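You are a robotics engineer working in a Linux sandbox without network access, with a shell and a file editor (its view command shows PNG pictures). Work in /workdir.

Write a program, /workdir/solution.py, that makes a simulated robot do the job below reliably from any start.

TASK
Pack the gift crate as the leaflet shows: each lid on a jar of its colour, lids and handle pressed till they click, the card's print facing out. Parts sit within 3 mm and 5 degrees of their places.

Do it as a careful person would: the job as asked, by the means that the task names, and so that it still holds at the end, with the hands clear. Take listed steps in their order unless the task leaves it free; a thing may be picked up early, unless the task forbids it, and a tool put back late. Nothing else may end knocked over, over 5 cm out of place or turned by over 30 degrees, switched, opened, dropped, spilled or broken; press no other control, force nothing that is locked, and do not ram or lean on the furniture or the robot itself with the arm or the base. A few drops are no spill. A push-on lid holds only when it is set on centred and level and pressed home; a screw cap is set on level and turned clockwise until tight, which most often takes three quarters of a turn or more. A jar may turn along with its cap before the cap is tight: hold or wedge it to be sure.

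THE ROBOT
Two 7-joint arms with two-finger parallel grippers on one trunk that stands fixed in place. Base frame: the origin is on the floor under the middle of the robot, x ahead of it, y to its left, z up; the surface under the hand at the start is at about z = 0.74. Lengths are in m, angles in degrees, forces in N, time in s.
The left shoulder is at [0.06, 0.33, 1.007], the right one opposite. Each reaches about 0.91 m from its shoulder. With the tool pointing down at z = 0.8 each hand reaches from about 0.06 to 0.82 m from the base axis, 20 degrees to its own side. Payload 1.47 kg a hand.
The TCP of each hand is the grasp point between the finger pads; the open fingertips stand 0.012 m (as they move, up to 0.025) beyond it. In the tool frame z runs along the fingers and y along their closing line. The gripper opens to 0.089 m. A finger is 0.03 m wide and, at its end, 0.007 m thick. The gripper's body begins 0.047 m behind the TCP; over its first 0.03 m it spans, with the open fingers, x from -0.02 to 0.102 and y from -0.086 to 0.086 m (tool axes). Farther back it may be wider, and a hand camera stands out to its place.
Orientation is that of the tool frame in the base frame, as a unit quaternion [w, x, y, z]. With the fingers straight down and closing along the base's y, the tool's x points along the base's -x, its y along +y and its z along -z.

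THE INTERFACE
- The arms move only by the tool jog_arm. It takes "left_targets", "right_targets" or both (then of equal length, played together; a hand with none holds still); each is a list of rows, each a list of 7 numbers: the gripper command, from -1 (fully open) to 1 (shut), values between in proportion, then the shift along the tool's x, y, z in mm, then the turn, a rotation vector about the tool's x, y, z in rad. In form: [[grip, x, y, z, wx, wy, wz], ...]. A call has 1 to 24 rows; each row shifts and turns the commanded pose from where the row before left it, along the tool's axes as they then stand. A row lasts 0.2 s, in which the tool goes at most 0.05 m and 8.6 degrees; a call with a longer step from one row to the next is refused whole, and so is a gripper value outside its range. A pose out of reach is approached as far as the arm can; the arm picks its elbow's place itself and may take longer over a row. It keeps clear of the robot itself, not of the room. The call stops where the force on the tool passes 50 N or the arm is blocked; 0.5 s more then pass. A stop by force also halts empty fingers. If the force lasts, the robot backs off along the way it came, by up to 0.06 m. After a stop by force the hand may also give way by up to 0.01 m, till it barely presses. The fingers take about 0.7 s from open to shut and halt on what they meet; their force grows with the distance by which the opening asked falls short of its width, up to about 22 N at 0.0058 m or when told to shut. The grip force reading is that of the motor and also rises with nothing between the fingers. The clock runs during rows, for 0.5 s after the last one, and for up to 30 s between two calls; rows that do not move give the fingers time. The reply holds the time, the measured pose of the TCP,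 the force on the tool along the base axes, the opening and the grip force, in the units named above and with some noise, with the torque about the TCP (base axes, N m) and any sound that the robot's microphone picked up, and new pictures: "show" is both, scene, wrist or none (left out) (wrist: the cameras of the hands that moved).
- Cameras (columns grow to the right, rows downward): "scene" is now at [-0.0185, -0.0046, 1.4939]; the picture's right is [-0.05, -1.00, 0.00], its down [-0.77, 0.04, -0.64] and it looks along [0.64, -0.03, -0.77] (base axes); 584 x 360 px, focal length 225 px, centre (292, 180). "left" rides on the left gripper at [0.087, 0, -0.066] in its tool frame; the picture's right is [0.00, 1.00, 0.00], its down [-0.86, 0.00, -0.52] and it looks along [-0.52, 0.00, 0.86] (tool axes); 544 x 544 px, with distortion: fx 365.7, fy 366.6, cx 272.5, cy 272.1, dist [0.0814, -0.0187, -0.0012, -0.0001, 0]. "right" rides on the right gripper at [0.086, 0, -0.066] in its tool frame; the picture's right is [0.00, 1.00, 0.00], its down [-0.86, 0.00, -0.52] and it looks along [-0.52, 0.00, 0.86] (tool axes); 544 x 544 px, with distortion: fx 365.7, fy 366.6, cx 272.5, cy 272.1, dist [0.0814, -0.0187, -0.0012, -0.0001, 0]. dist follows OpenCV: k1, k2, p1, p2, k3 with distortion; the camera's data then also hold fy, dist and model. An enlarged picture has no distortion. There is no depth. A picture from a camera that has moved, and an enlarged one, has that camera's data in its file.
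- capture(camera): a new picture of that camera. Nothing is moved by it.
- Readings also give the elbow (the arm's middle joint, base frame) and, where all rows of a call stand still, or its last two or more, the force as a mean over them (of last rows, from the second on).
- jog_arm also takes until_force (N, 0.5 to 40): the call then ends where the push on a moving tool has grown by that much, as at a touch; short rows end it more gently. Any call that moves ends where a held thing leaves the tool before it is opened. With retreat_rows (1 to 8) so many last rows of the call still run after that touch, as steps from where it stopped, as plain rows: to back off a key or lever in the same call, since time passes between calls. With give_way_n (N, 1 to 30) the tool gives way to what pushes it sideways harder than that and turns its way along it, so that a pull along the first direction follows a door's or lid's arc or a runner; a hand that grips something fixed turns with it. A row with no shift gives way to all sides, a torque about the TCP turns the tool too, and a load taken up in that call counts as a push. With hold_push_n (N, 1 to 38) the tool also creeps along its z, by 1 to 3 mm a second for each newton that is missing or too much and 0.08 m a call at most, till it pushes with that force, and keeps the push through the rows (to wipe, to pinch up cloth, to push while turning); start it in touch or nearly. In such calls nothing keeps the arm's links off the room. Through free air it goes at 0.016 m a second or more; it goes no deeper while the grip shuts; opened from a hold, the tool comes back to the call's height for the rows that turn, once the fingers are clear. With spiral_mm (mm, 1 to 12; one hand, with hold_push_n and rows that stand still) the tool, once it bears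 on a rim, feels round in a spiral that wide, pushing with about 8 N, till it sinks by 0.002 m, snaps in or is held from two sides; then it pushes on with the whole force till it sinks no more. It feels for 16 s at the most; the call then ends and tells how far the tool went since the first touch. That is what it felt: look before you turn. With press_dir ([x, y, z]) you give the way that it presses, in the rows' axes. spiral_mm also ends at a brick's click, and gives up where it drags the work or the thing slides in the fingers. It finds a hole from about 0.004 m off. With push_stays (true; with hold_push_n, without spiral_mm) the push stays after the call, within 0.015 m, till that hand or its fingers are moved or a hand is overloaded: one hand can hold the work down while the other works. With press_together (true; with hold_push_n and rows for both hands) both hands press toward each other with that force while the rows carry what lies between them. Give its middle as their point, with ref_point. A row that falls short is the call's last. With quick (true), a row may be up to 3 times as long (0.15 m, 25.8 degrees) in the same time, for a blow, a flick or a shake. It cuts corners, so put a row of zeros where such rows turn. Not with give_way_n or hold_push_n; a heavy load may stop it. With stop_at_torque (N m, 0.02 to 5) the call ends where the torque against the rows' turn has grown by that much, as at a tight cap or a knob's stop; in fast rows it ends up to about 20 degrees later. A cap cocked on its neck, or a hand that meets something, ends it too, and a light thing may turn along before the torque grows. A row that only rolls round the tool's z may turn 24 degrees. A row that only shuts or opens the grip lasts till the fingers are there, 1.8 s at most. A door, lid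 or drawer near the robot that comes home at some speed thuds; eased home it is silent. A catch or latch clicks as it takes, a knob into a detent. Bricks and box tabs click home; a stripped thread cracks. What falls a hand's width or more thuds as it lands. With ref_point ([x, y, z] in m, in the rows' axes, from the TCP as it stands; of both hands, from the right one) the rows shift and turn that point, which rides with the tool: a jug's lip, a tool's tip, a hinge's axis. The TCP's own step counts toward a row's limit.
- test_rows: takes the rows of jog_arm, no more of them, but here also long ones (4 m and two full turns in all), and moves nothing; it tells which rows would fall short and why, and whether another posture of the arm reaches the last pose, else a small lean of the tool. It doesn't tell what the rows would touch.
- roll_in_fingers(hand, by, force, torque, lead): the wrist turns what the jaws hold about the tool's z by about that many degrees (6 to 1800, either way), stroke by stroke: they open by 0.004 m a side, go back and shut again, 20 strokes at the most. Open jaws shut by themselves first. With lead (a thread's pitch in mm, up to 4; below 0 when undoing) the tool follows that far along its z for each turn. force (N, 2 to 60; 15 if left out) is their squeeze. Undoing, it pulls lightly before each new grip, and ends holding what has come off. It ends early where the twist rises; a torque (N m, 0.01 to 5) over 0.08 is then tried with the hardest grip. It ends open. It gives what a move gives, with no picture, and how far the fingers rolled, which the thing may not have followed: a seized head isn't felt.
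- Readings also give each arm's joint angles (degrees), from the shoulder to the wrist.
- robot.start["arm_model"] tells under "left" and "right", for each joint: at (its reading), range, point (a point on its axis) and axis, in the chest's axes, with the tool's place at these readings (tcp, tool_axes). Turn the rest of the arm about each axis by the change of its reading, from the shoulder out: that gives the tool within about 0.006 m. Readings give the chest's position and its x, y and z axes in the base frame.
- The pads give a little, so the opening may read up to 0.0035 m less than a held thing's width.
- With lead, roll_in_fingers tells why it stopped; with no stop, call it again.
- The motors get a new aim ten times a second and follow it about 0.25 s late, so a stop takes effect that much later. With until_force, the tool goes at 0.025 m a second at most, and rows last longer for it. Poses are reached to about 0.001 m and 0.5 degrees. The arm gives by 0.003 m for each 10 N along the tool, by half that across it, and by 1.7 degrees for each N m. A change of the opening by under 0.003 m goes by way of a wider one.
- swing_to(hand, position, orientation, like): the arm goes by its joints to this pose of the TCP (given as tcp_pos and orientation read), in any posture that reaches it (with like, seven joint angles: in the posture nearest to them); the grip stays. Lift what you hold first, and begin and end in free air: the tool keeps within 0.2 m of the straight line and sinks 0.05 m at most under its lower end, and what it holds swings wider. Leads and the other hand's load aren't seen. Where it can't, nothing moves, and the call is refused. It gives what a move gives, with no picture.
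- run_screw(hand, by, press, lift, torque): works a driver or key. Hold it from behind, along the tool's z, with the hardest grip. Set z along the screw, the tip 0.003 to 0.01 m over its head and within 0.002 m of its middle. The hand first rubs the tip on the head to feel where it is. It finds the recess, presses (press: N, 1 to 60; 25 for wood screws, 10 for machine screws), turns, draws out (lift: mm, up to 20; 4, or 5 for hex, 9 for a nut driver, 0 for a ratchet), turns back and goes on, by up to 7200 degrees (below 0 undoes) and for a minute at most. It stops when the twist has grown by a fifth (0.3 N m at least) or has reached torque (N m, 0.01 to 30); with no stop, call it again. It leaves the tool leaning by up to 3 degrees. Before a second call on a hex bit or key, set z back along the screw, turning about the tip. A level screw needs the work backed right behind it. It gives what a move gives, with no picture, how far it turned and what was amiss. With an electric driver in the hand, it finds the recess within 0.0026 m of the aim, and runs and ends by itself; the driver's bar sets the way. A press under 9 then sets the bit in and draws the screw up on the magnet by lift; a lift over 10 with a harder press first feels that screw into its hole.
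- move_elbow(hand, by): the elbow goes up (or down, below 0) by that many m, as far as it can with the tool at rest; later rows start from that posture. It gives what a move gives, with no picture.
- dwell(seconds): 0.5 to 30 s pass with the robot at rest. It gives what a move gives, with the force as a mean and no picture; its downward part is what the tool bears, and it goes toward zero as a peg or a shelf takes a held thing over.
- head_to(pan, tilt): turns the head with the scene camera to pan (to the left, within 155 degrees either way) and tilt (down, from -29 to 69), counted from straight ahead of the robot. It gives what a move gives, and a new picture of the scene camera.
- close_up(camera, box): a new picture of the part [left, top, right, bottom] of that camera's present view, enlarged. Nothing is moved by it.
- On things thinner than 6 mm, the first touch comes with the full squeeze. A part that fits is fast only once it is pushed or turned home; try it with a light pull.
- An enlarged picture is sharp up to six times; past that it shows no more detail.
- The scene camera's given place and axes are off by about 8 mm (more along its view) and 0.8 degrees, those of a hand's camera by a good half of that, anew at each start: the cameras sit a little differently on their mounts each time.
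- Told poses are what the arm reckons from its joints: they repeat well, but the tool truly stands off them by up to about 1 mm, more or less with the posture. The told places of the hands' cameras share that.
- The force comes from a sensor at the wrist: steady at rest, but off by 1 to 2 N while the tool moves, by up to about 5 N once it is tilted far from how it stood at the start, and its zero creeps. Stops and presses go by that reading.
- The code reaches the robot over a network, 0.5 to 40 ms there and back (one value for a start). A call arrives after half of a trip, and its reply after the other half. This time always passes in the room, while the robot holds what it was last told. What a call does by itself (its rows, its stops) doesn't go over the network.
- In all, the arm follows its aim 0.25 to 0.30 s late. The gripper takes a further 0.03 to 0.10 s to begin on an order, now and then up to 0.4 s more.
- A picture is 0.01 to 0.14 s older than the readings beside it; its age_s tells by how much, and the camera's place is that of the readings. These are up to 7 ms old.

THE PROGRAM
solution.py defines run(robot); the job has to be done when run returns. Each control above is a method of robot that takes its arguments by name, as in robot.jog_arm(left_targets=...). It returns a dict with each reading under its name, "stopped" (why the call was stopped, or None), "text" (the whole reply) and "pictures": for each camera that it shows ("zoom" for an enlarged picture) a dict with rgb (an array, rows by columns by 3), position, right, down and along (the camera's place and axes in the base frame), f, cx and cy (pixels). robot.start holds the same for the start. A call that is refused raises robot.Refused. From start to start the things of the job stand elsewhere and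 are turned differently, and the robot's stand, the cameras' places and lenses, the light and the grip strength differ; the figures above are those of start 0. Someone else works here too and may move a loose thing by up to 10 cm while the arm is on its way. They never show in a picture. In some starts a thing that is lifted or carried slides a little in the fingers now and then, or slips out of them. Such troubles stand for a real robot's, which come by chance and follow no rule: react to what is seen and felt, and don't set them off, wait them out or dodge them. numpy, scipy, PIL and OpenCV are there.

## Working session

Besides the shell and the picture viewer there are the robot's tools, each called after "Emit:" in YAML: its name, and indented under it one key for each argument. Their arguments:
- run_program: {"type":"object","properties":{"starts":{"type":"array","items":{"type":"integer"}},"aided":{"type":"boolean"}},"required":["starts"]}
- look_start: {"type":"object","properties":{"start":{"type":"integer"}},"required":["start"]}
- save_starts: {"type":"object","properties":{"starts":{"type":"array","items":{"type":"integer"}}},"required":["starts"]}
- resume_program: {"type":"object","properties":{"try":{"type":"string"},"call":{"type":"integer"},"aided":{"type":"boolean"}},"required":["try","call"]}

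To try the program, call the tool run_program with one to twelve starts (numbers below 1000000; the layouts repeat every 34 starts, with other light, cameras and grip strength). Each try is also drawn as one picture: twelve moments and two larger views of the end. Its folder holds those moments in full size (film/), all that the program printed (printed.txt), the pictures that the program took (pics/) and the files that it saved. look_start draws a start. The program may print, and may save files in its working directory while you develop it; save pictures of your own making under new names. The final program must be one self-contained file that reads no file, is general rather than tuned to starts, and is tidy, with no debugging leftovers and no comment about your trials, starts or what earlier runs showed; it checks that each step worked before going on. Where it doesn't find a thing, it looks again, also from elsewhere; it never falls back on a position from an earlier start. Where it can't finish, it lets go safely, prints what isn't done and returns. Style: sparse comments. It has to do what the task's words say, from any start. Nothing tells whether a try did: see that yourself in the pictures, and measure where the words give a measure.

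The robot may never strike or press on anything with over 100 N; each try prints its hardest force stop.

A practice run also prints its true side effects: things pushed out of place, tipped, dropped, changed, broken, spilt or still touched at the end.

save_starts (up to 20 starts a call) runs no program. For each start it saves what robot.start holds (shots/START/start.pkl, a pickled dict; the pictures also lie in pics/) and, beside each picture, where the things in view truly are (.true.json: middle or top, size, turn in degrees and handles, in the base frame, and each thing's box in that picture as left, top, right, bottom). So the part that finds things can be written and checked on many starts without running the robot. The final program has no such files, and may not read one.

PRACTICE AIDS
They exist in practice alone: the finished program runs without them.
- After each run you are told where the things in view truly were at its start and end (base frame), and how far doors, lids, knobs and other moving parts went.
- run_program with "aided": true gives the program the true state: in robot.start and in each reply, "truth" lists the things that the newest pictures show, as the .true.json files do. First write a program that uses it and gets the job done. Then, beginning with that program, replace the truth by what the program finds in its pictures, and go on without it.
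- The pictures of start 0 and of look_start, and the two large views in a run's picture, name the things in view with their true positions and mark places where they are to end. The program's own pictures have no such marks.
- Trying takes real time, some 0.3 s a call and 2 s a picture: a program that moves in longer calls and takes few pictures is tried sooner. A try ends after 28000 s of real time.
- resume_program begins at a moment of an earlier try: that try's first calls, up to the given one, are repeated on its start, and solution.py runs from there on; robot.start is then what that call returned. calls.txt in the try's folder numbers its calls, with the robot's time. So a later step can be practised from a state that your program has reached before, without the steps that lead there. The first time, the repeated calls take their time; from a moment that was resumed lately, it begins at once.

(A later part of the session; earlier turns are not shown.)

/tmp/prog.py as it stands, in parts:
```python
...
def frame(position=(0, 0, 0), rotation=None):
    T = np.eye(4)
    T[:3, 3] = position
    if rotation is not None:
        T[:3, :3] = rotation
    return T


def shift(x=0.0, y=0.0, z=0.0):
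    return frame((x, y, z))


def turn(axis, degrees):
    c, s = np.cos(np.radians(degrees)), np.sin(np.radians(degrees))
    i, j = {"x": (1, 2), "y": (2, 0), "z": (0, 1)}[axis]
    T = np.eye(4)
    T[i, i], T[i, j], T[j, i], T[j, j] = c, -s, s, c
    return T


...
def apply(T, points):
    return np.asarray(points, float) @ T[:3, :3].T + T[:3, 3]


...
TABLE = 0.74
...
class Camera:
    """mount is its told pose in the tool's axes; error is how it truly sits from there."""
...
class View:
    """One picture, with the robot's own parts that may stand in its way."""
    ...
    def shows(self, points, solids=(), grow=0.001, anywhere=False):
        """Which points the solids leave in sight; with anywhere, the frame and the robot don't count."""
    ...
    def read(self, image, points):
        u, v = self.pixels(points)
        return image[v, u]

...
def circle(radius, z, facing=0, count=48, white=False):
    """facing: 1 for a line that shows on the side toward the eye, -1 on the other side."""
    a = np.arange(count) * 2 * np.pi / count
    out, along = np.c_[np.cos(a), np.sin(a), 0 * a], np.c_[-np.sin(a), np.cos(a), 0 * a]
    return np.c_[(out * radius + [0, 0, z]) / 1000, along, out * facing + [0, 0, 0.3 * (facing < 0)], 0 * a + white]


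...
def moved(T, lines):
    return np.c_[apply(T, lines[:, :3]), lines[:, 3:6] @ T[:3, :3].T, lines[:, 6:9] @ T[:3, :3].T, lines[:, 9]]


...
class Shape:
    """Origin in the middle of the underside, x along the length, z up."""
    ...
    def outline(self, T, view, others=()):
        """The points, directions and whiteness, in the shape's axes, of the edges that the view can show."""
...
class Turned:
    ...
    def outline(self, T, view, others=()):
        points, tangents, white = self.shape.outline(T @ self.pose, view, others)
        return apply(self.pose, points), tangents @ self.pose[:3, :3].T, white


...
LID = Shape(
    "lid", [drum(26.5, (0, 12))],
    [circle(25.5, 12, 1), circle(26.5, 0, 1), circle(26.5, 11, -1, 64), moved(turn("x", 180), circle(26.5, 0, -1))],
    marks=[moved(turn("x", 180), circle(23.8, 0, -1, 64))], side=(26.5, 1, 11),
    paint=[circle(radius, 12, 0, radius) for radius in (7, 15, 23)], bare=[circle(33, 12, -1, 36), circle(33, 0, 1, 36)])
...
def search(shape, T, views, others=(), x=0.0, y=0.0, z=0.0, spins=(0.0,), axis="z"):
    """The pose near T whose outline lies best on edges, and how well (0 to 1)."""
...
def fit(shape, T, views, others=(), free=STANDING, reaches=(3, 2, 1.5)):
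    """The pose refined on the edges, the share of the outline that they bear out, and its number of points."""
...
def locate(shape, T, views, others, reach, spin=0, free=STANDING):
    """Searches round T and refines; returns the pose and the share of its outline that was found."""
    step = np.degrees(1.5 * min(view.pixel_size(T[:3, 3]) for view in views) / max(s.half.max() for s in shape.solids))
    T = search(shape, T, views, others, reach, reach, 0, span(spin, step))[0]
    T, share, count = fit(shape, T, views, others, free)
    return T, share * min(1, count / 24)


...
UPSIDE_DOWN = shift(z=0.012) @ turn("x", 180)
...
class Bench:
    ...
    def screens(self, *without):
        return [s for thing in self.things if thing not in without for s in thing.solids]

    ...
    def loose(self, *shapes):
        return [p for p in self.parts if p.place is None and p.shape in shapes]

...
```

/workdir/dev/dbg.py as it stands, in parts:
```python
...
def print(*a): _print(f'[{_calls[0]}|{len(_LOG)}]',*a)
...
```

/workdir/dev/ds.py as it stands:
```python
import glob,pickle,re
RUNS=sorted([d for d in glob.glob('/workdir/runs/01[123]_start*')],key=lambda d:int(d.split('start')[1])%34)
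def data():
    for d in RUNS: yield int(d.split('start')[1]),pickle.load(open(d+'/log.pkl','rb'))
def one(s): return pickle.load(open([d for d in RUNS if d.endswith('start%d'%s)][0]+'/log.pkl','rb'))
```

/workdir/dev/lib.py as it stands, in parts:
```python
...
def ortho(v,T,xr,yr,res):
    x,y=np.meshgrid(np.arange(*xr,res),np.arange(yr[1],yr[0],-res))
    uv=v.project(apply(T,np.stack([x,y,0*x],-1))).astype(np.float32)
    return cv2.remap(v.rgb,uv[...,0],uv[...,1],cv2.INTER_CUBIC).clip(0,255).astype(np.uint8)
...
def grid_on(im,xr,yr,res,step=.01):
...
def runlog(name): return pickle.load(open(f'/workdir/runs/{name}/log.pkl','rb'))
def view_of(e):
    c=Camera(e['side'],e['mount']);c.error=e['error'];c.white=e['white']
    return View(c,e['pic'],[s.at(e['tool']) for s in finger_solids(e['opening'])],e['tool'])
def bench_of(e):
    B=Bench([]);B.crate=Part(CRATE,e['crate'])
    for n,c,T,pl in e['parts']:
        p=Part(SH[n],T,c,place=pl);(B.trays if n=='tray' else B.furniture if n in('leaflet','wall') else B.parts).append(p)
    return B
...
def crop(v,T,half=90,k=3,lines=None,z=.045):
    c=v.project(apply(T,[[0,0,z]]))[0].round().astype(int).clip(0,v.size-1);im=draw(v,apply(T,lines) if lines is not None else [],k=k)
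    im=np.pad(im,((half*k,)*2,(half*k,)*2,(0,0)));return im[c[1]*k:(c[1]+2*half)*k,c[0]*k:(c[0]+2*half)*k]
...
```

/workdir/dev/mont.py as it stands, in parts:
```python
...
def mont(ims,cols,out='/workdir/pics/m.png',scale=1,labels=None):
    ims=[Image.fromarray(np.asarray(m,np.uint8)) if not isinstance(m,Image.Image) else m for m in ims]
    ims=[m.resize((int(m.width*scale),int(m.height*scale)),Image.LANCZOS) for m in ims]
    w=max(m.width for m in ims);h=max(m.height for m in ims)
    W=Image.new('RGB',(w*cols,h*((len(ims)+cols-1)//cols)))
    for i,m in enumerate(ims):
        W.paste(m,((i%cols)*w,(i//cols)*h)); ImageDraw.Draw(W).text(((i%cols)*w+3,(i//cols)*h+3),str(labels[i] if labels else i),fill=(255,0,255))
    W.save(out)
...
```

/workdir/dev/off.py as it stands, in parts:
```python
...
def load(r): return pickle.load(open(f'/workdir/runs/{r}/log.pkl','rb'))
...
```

View /workdir/pics/m.png

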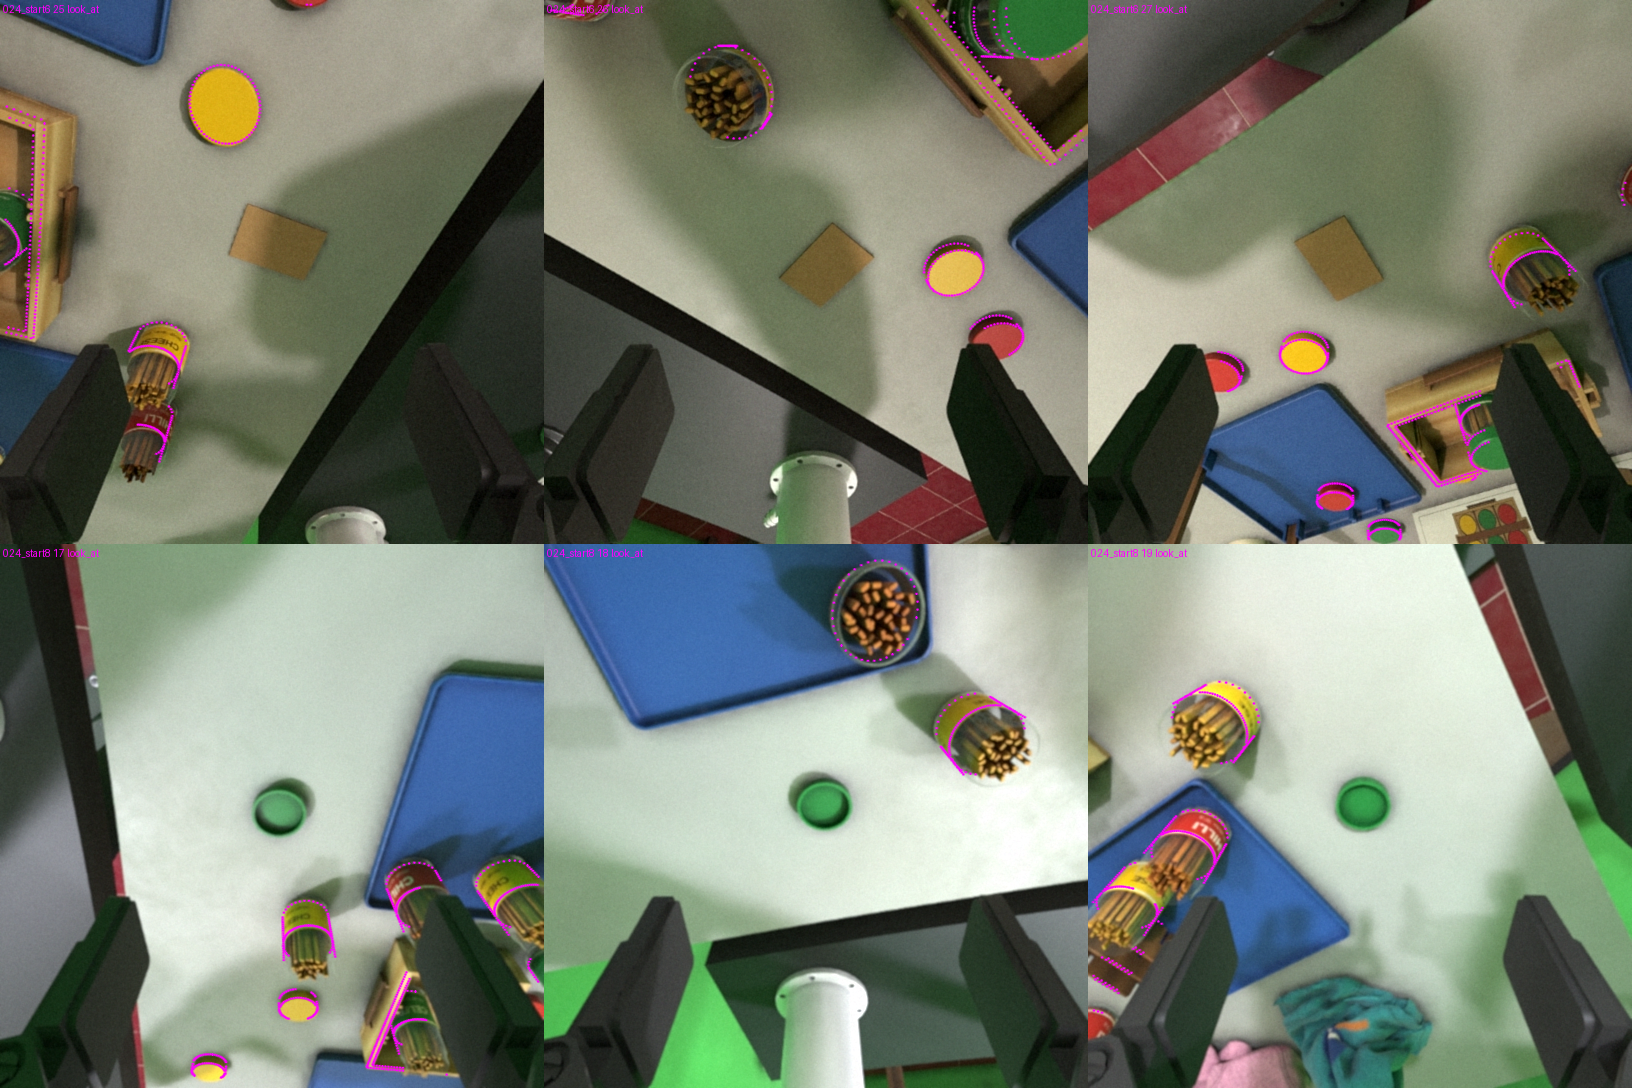

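```bash
cd /workdir/dev; cat > t20.py <<'EOF'
from lib import *
ims=[]
for n,ii in (('024_start8',(17,18,19,26,50,51)),('024_start6',(17,18,19,20,21))):
    L=runlog(n)
    for i in ii:
        e=L[i];v=view_of(e);t=[t for t in e['truth'] if 'lid' in t['name'] and t['tilt']>90]
        if not t: continue
        T=frame(t[0]['centre'])@shift(z=-.006);print(n,i,e['tag'],t[0]['centre'],t[0].get('size'))
        V=[view_of(x) for x in L[17:20]]
        im=ortho(v,T@shift(z=.012),(-.04,.04),(-.04,.04),.0002);ims.append(grid_on(im,(-.04,.04),(-.04,.04),.0002))
mont(ims,4)
L=runlog('024_start6')
for i in (25,26,27):
    v=view_of(L[i]);p=np.array([[.34+a,-.111+b,.743] for a in(-.02,0,.02) for b in (-.01,.01)]);c=v.read(v.rgb,p)/v.camera.white
    print(cv2.cvtColor(c[None].astype(np.float32),cv2.COLOR_RGB2HSV)[0].round(2).tolist())
EOF
python t20.py; python -c "
import pickle
for c,nm,k,r in pickle.load(open(f'/workdir/runs/024_start6/trace.pkl','rb')):
    if 281<c<=304 and 't' in r:
      s='left'
      print(c,nm,[x for x in k if 'targets' in x],len(k.get(s+'_targets',[])),r['t'],r[s+'_tcp_pos'],r[s+'_orientation'],r[s+'_joint angles'],r[s+'_elbow'],str(r['stopped'])[:80],r['text'][:250] if c in (289,290) else '')
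"
```

```text
024_start6 17 look_at [0.341, 0.299, 0.746] [0.053, 0.053, 0.012]
024_start6 18 look_at [0.341, 0.299, 0.746] [0.053, 0.053, 0.012]
024_start6 19 look_at [0.341, 0.299, 0.746] [0.053, 0.053, 0.012]
024_start6 20 fetch [0.341, 0.299, 0.746] [0.053, 0.053, 0.012]
024_start6 21 fetch_close [0.341, 0.299, 0.746] [0.053, 0.053, 0.012]
[[39.0099983215332, 0.5, 100.62000274658203], [39.09000015258789, 0.46000000834465027, 98.72000122070312], [39.880001068115234, 0.5600000023841858, 93.97000122070312], [40.79999923706055, 0.5400000214576721, 96.81999969482422], [30.56999969482422, 0.4399999976158142, 146.17999267578125], [32.7599983215332, 0.41999998688697815, 152.82000732421875]]
[[37.79999923706055, 0.5, 106.30999755859375], [43.029998779296875, 0.4699999988079071, 103.45999908447266], [37.66999816894531, 0.47999998927116394, 108.20999908447266], [39.41999816894531, 0.4699999988079071, 108.20999908447266], [39.31999969482422, 0.5099999904632568, 106.30999755859375], [41.060001373291016, 0.5, 106.30999755859375]]
[[41.130001068115234, 0.4699999988079071, 112.01000213623047], [39.7400016784668, 0.4699999988079071, 110.11000061035156], [37.939998626708984, 0.47999998927116394, 111.05999755859375], [40.56999969482422, 0.49000000953674316, 110.11000061035156], [36.209999084472656, 0.5, 116.75], [38.970001220703125, 0.47999998927116394, 115.80000305175781]]
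282 jog_arm ['left_targets'] 24 484.7 [0.1833, 0.3936, 0.9937] [0.009, 0.837, -0.545, 0.054] [-36.0, -77.7, -1.3, 161.0, 4.8, 95.5, -101.9] [-0.1629, 0.169, 1.1208] None 
283 dwell [] 0 485.7 [0.1834, 0.3937, 0.9937] [0.012, 0.837, -0.545, 0.052] [-36.0, -77.3, -1.4, 160.9, 4.8, 95.5, -101.9] [-0.163, 0.17, 1.123] None 
285 jog_arm ['left_targets'] 21 486.8 [0.1834, 0.3937, 0.9936] [0.012, 0.837, -0.545, 0.052] [-36.0, -77.3, -1.4, 160.9, 4.8, 95.5, -101.9] [-0.163, 0.17, 1.123] None 
286 dwell [] 0 487.8 [0.1834, 0.3937, 0.9936] [0.012, 0.837, -0.545, 0.052] [-36.0, -77.3, -1.4, 160.9, 4.8, 95.5, -101.9] [-0.163, 0.17, 1.123] None 
288 jog_arm ['left_targets'] 20 491.3 [0.1834, 0.3937, 0.9936] [0.012, 0.837, -0.545, 0.052] [-36.0, -77.3, -1.4, 160.9, 4.8, 95.5, -101.9] [-0.163, 0.17, 1.123] None 
289 jog_arm ['left_targets'] 1 492.2 [0.1834, 0.3937, 0.9936] [0.012, 0.837, -0.545, 0.052] [-36.0, -77.3, -1.4, 160.9, 4.8, 95.5, -101.9] [-0.163, 0.17, 1.123] None t: 492.2
left_tcp_pos: [0.1834, 0.3937, 0.9936]
left_orientation: [0.012, 0.837, -0.545, 0.052]
left_contact_force: [0.4, -0.5, 0.0]
left_mean force: [0.33, -0.39, 0.09]
left_moment: [0.05, 0.07, 0.0]
left_width: 0.0668
left_finger_force: 0.0
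left_jo
290 jog_arm ['left_targets'] 18 493.0 [0.181, 0.3907, 0.9936] [0.013, 0.834, -0.549, 0.052] [-35.7, -78.2, -1.3, 161.1, 4.9, 96.3, -102.1] [-0.165, 0.1701, 1.1181] None t: 493.0
left_tcp_pos: [0.181, 0.3907, 0.9936]
left_orientation: [0.013, 0.834, -0.549, 0.052]
left_contact_force: [0.2, -0.5, 0.3]
left_moment: [0.06, 0.06, 0.0]
left_width: 0.0668
left_finger_force: 0.1
left_joint angles: [-35.7, -78.2, -1.3, 161.1
291 jog_arm ['left_targets'] 1 493.7 [0.181, 0.3908, 0.9937] [0.013, 0.834, -0.549, 0.052] [-35.7, -78.1, -1.3, 161.0, 4.9, 96.3, -102.1] [-0.1652, 0.1702, 1.1189] None 
292 jog_arm ['left_targets'] 8 495.9 [0.3395, 0.5999, 1.0302] [-0.002, 0.907, -0.421, 0.002] [-40.7, -17.7, -3.0, 124.6, -0.8, 72.8, -93.1] [0.0279, 0.3059, 1.302] None 
293 swing_to [] 0 496.7 [0.3395, 0.6001, 1.0301] [-0.002, 0.907, -0.421, 0.002] [-40.7, -17.7, -3.0, 124.6, -0.8, 72.8, -93.1] [0.0291, 0.3068, 1.3021] None 
299 jog_arm ['left_targets'] 24 506.2 [0.1801, 0.3891, 0.9944] [0.011, 0.835, -0.547, 0.053] [-35.9, -78.8, -1.1, 161.1, 5.1, 96.7, -101.9] [-0.165, 0.1678, 1.1151] None 
300 jog_arm ['left_targets'] 1 507.1 [0.1801, 0.3892, 0.9944] [0.011, 0.835, -0.547, 0.053] [-35.8, -78.8, -1.1, 161.1, 5.1, 96.7, -101.9] [-0.165, 0.1678, 1.1151] None 
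301 dwell [] 0 508.1 [0.1801, 0.3892, 0.9944] [0.011, 0.835, -0.547, 0.053] [-35.8, -78.8, -1.1, 161.0, 5.1, 96.7, -101.9] [-0.165, 0.1678, 1.1151] None 
303 jog_arm ['left_targets'] 21 509.0 [0.1801, 0.3892, 0.9944] [0.011, 0.835, -0.547, 0.053] [-35.8, -78.8, -1.1, 161.0, 5.1, 96.7, -101.9] [-0.165, 0.1678, 1.1151] stopped in row 2 (left hand): the arm was blocked (arm near the robot's body); t 
304 jog_arm ['left_targets'] 1 509.8 [0.1801, 0.3892, 0.9944] [0.011, 0.835, -0.547, 0.053] [-35.8, -78.8, -1.1, 161.0, 5.1, 96.7, -101.9] [-0.165, 0.1678, 1.1151] None 
```

View /workdir/pics/m.png

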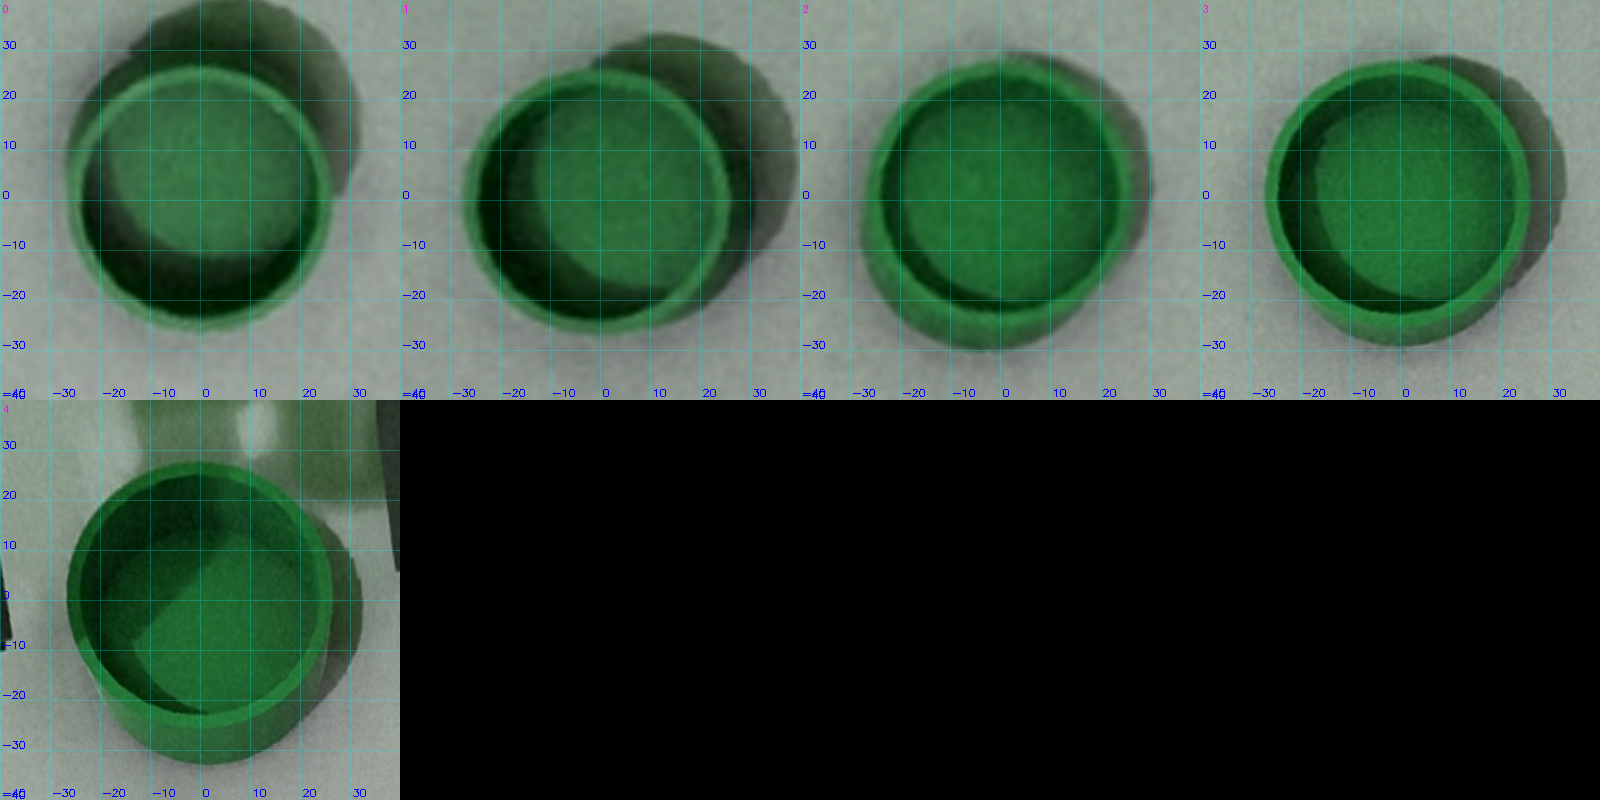

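```bash
cd /workdir/dev; cat > t21.py <<'EOF'
from lib import *
ims=[]
for s in (0,1,2,4,5,9,10,14,15,16,17,18):
    d=pickle.load(open(f'/workdir/shots/{s}/start.pkl','rb'));v=View(Camera('scene'),d['pictures']['scene'])
    xr,yr=(0.05,1.25),(-.95,.95)
    ims.append(grid_on(ortho(v,shift(z=TABLE),xr,yr,.004),xr,yr,.004,.2))
mont(ims,6)
EOF
python t21.py
```

```text
(no output)
```

View /workdir/pics/m.png

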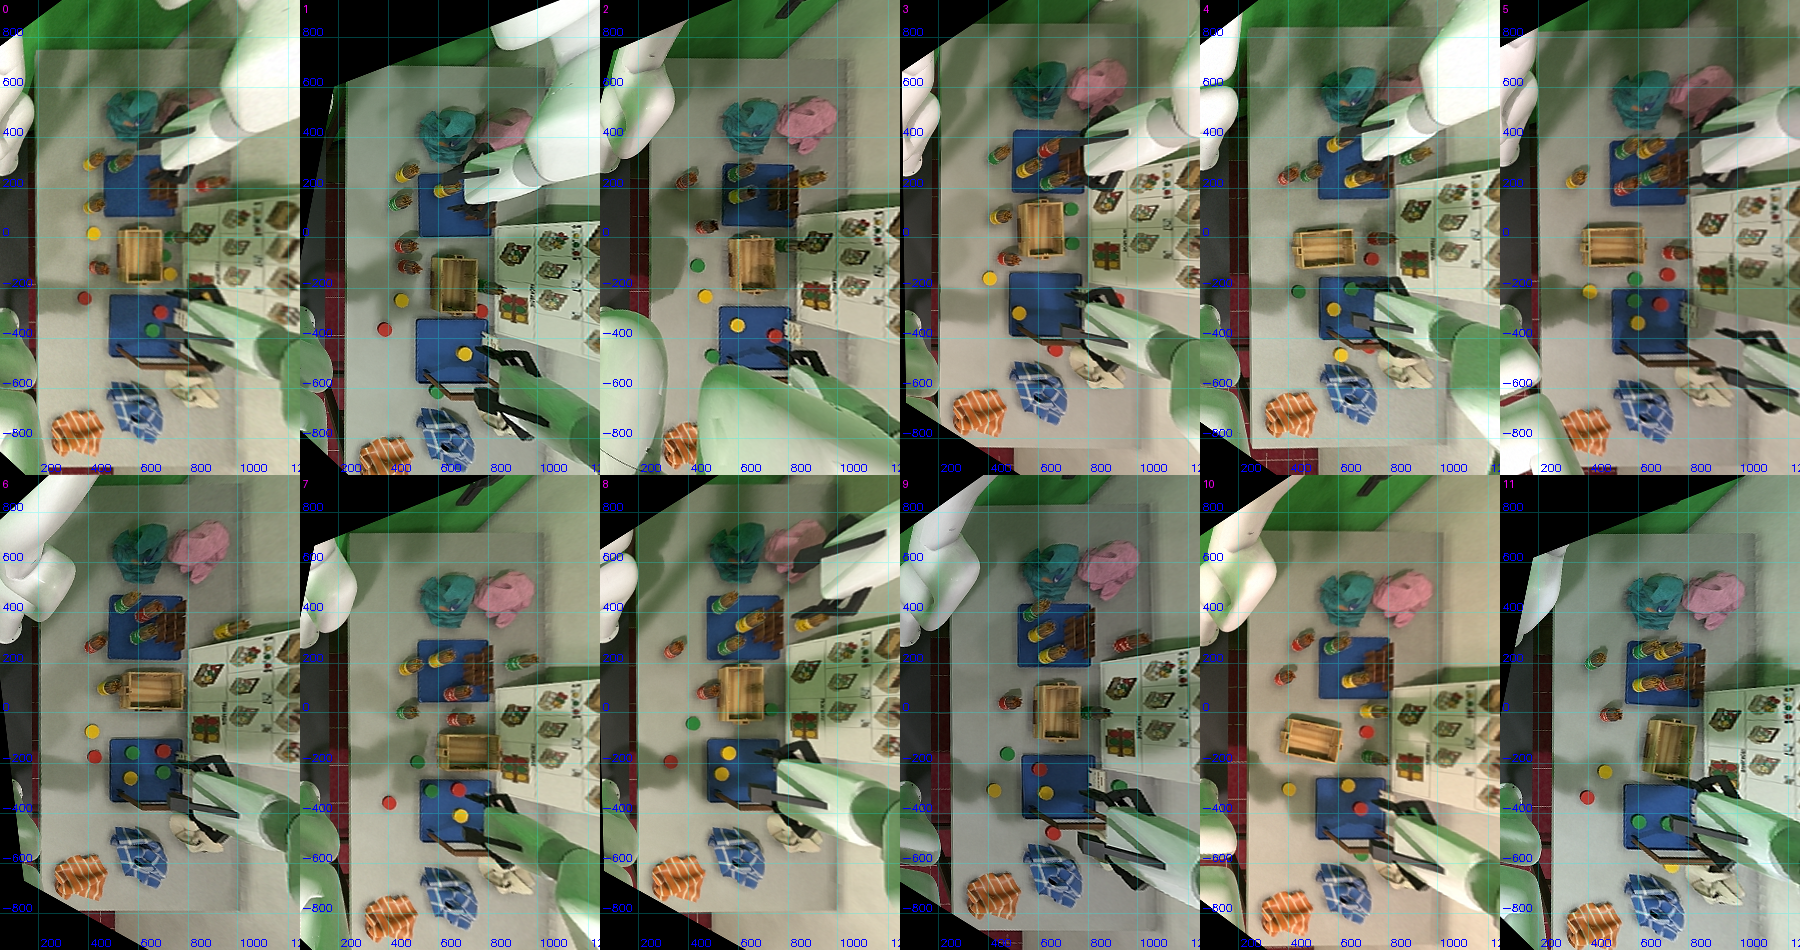

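```bash
cd /workdir/dev; cat > t22.py <<'EOF'
from lib import *
def hollow(T,view,others):
    rings=[apply(T,circle(r,0)[:,:3]) for r in (25,22,8)]
    seen=view.shows(rings[1],others)
    rim,wall,middle=(np.log(view.read(view.smooth,r).max(-1)) for r in rings)
    return (np.minimum(rim,middle)-wall)[seen].mean() if seen.sum()>20 else np.nan,(rim-wall)[seen].mean(),(middle-wall)[seen].mean()
for n,ii,c in (('024_start8',(17,18,19,20,21,26,50,51),(.3635,.257)),('024_start6',(17,18,19,20,21),(.341,.299))):
    L=runlog(n);V=[view_of(x) for x in L[17:20]]
    up=Shape('lid',LID.solids,LID.lines+[moved(turn('x',180),circle(23.8,0))],side=LID.side)
    T=shift(*c,TABLE)@UPSIDE_DOWN;T,sh,_=fit(up,search(up,T,V,(),.005,.005)[0],V);print(n,T[:3,3],sh)
    for i in ii: print(i,np.round(hollow(T,view_of(L[i]),()),3))
R=[]
for n in sorted(glob.glob('/workdir/runs/021_*')):
    L=runlog(n.split('/')[-1])
    for e in L[8::3]:
        v=view_of(e);B=bench_of(e)
        if e['load']: continue
        for p in B.loose(LID):
            if v.shows(p.middle[None],B.screens(p)).all() and np.linalg.norm(v.eye-p.middle)<.45:
                T,s=locate(LID,p.pose,[v],B.screens(p),.004)
                if s>.6: R.append(hollow(T@UPSIDE_DOWN,v,B.screens(p)))
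R=np.array(R);print(len(R),np.nanpercentile(R,(1,50,90,99,100),axis=0))
EOF
python t22.py 2>&1 | grep -v Warn
```

```text
024_start8 [0.362  0.2561 0.7521] 0.59
17 [0.246 0.247 0.291]
18 [0.235 0.238 0.26 ]
19 [0.179 0.186 0.185]
20 [0.189 0.193 0.292]
21 [0.222 0.224 0.268]
26 [0.293 0.326 0.293]
50 [0.316 0.344 0.316]
51 [0.228 0.265 0.241]
024_start6 [0.3408 0.2994 0.7521] 0.9006622516556292
17 [0.316 0.338 0.32 ]
18 [0.27  0.28  0.312]
19 [0.233 0.248 0.239]
20 [0.307 0.335 0.314]
21 [0.172 0.245 0.173]
133 [[-0.0928 -0.0862 -0.0638]
 [-0.0341 -0.0281  0.0011]
 [-0.019  -0.0076  0.0404]
 [-0.0121  0.0029  0.0763]
 [-0.0052  0.0148  0.089 ]]
```

```bash
cd /workdir/dev; cat > t23.py <<'EOF'
from lib import *
L=runlog('024_start8');V=[view_of(x) for x in L[17:20]]
up=Shape('lid',LID.solids,LID.lines+[moved(turn('x',180),circle(23.8,0))],side=LID.side)
T=shift(.3635,.257,TABLE)@UPSIDE_DOWN;T,sh,_=fit(up,search(up,T,V,(),.005,.005)[0],V);ims=[]
for v in V:
    U,s,_=fit(up,search(up,T,[v],(),.005,.005)[0],[v]);print((U-T)[:3,3]*1000,s,v.camera.error)
    ims.append(crop(v,T,45,6,up.outline(T,v)[0],0))
for i in (20,21,26,50,51):
    v=view_of(L[i]);U,s,_=fit(up,search(up,T,[v],(),.005,.005)[0],[v]);print(i,(U-T)[:3,3]*1000,s,L[i]['joints'])
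mont(ims,3)
for e in L[:11]: print(e['tag'],e['side'],e['joints'])
for e in L[17:20]: print(e['tag'],e['side'],e['joints'])
EOF
python t23.py 2>&1 | grep -v Warn; head -50 ../runs/024_start8/printed.txt | cut -c1-150 | head -12
```

```text
[-0.1765  2.923  -0.0023] 0.49 [-0.0014 -0.0019 -0.008   0.001  -0.009   0.0075]
[-0.5262  0.2444 -0.0056] 0.72 [-0.0014 -0.0019 -0.008   0.001  -0.009   0.0075]
[ 0.3018  0.28   -0.0014] 0.56 [-0.0014 -0.0019 -0.008   0.001  -0.009   0.0075]
20 [ 0.5549 -1.2845 -0.0077] 0.7029702970297029 [-66.1, -57.3, 46.2, 142.3, 37.3, 86.1, 56.8]
21 [-0.6892 -0.2679 -0.0052] 0.693069306930693 [-49.2, -27.2, 54.3, 128.1, 23.1, 69.9, -19.6]
26 [ 0.2408 -0.0706 -0.035 ] 0.98 [-14.5, -26.4, 28.8, 156.4, 16.5, 48.2, -74.5]
50 [ 0.0249  0.0793 -0.026 ] 0.9313725490196079 [-9.9, -24.1, 18.1, 155.4, 20.7, 50.2, -100.4]
51 [-0.0348  0.1816 -0.068 ] 0.9405940594059405 [-11.4, -5.8, 22.8, 160.1, 23.2, 27.4, -95.7]
look_at right [6.9, 26.0, 38.0, 88.0, -16.6, 72.2, -114.5]
look_at right [16.0, 36.7, 25.1, 80.0, -15.8, 66.8, -63.8]
look_at right [25.7, 44.2, 10.8, 58.9, -7.6, 77.7, 3.2]
look_at right [31.2, 32.7, -3.9, 80.0, 2.5, 67.3, 80.1]
look_at left [8.6, 28.0, 38.1, 85.0, -17.5, 73.0, -114.2]
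look_at left [18.1, 39.2, 24.8, 75.6, -16.7, 68.7, -63.6]
look_at left [27.4, 48.3, 10.6, 51.7, -7.9, 80.4, 3.3]
look_at left [31.9, 35.6, -4.0, 75.2, 2.5, 69.2, 80.1]
look_at left [3.5, 38.9, 5.6, 53.8, -0.7, 78.1, -18.1]
look_at right [-5.2, 39.1, 18.4, 55.0, -9.2, 77.8, -14.2]
fetch left [-20.7, -15.9, 27.9, 148.4, 10.3, 46.0, -68.4]
look_at left [-55.9, -51.2, 40.4, 144.1, 30.6, 80.7, 63.6]
look_at left [-35.6, -22.2, 43.3, 129.4, 16.3, 67.9, -13.7]
look_at left [1.3, -40.5, 22.2, 145.8, 14.9, 72.9, -109.3]
[105|15] hand_over green lid
[129|16] put_down green lid
[132|16] load lid 0.71 [-4.1 -0.2  3.6] 2.4
[139|17] DROP green lid
[139|17] Trying again: the green lid was dropped.
[153|20] hunt green lid 0.62 [365.4 258.5 747.3] 4.4
[163|23] hunt green lid 0.66 [362.4 257.4 743.2] 8.1
[173|26] hunt green lid 0.67 [363.9 255.8 743.1] 8.6
[183|27] Trying again: the green lid is not where it was.
[196|30] hunt green lid 0.67 [362.6 257.5 743. ] 7.8
[206|33] hunt green lid 0.67 [363.7 255.6 743.6] 8.6
[216|36] hunt green lid 0.67 [363.4 255.7 743. ] 8.7
```

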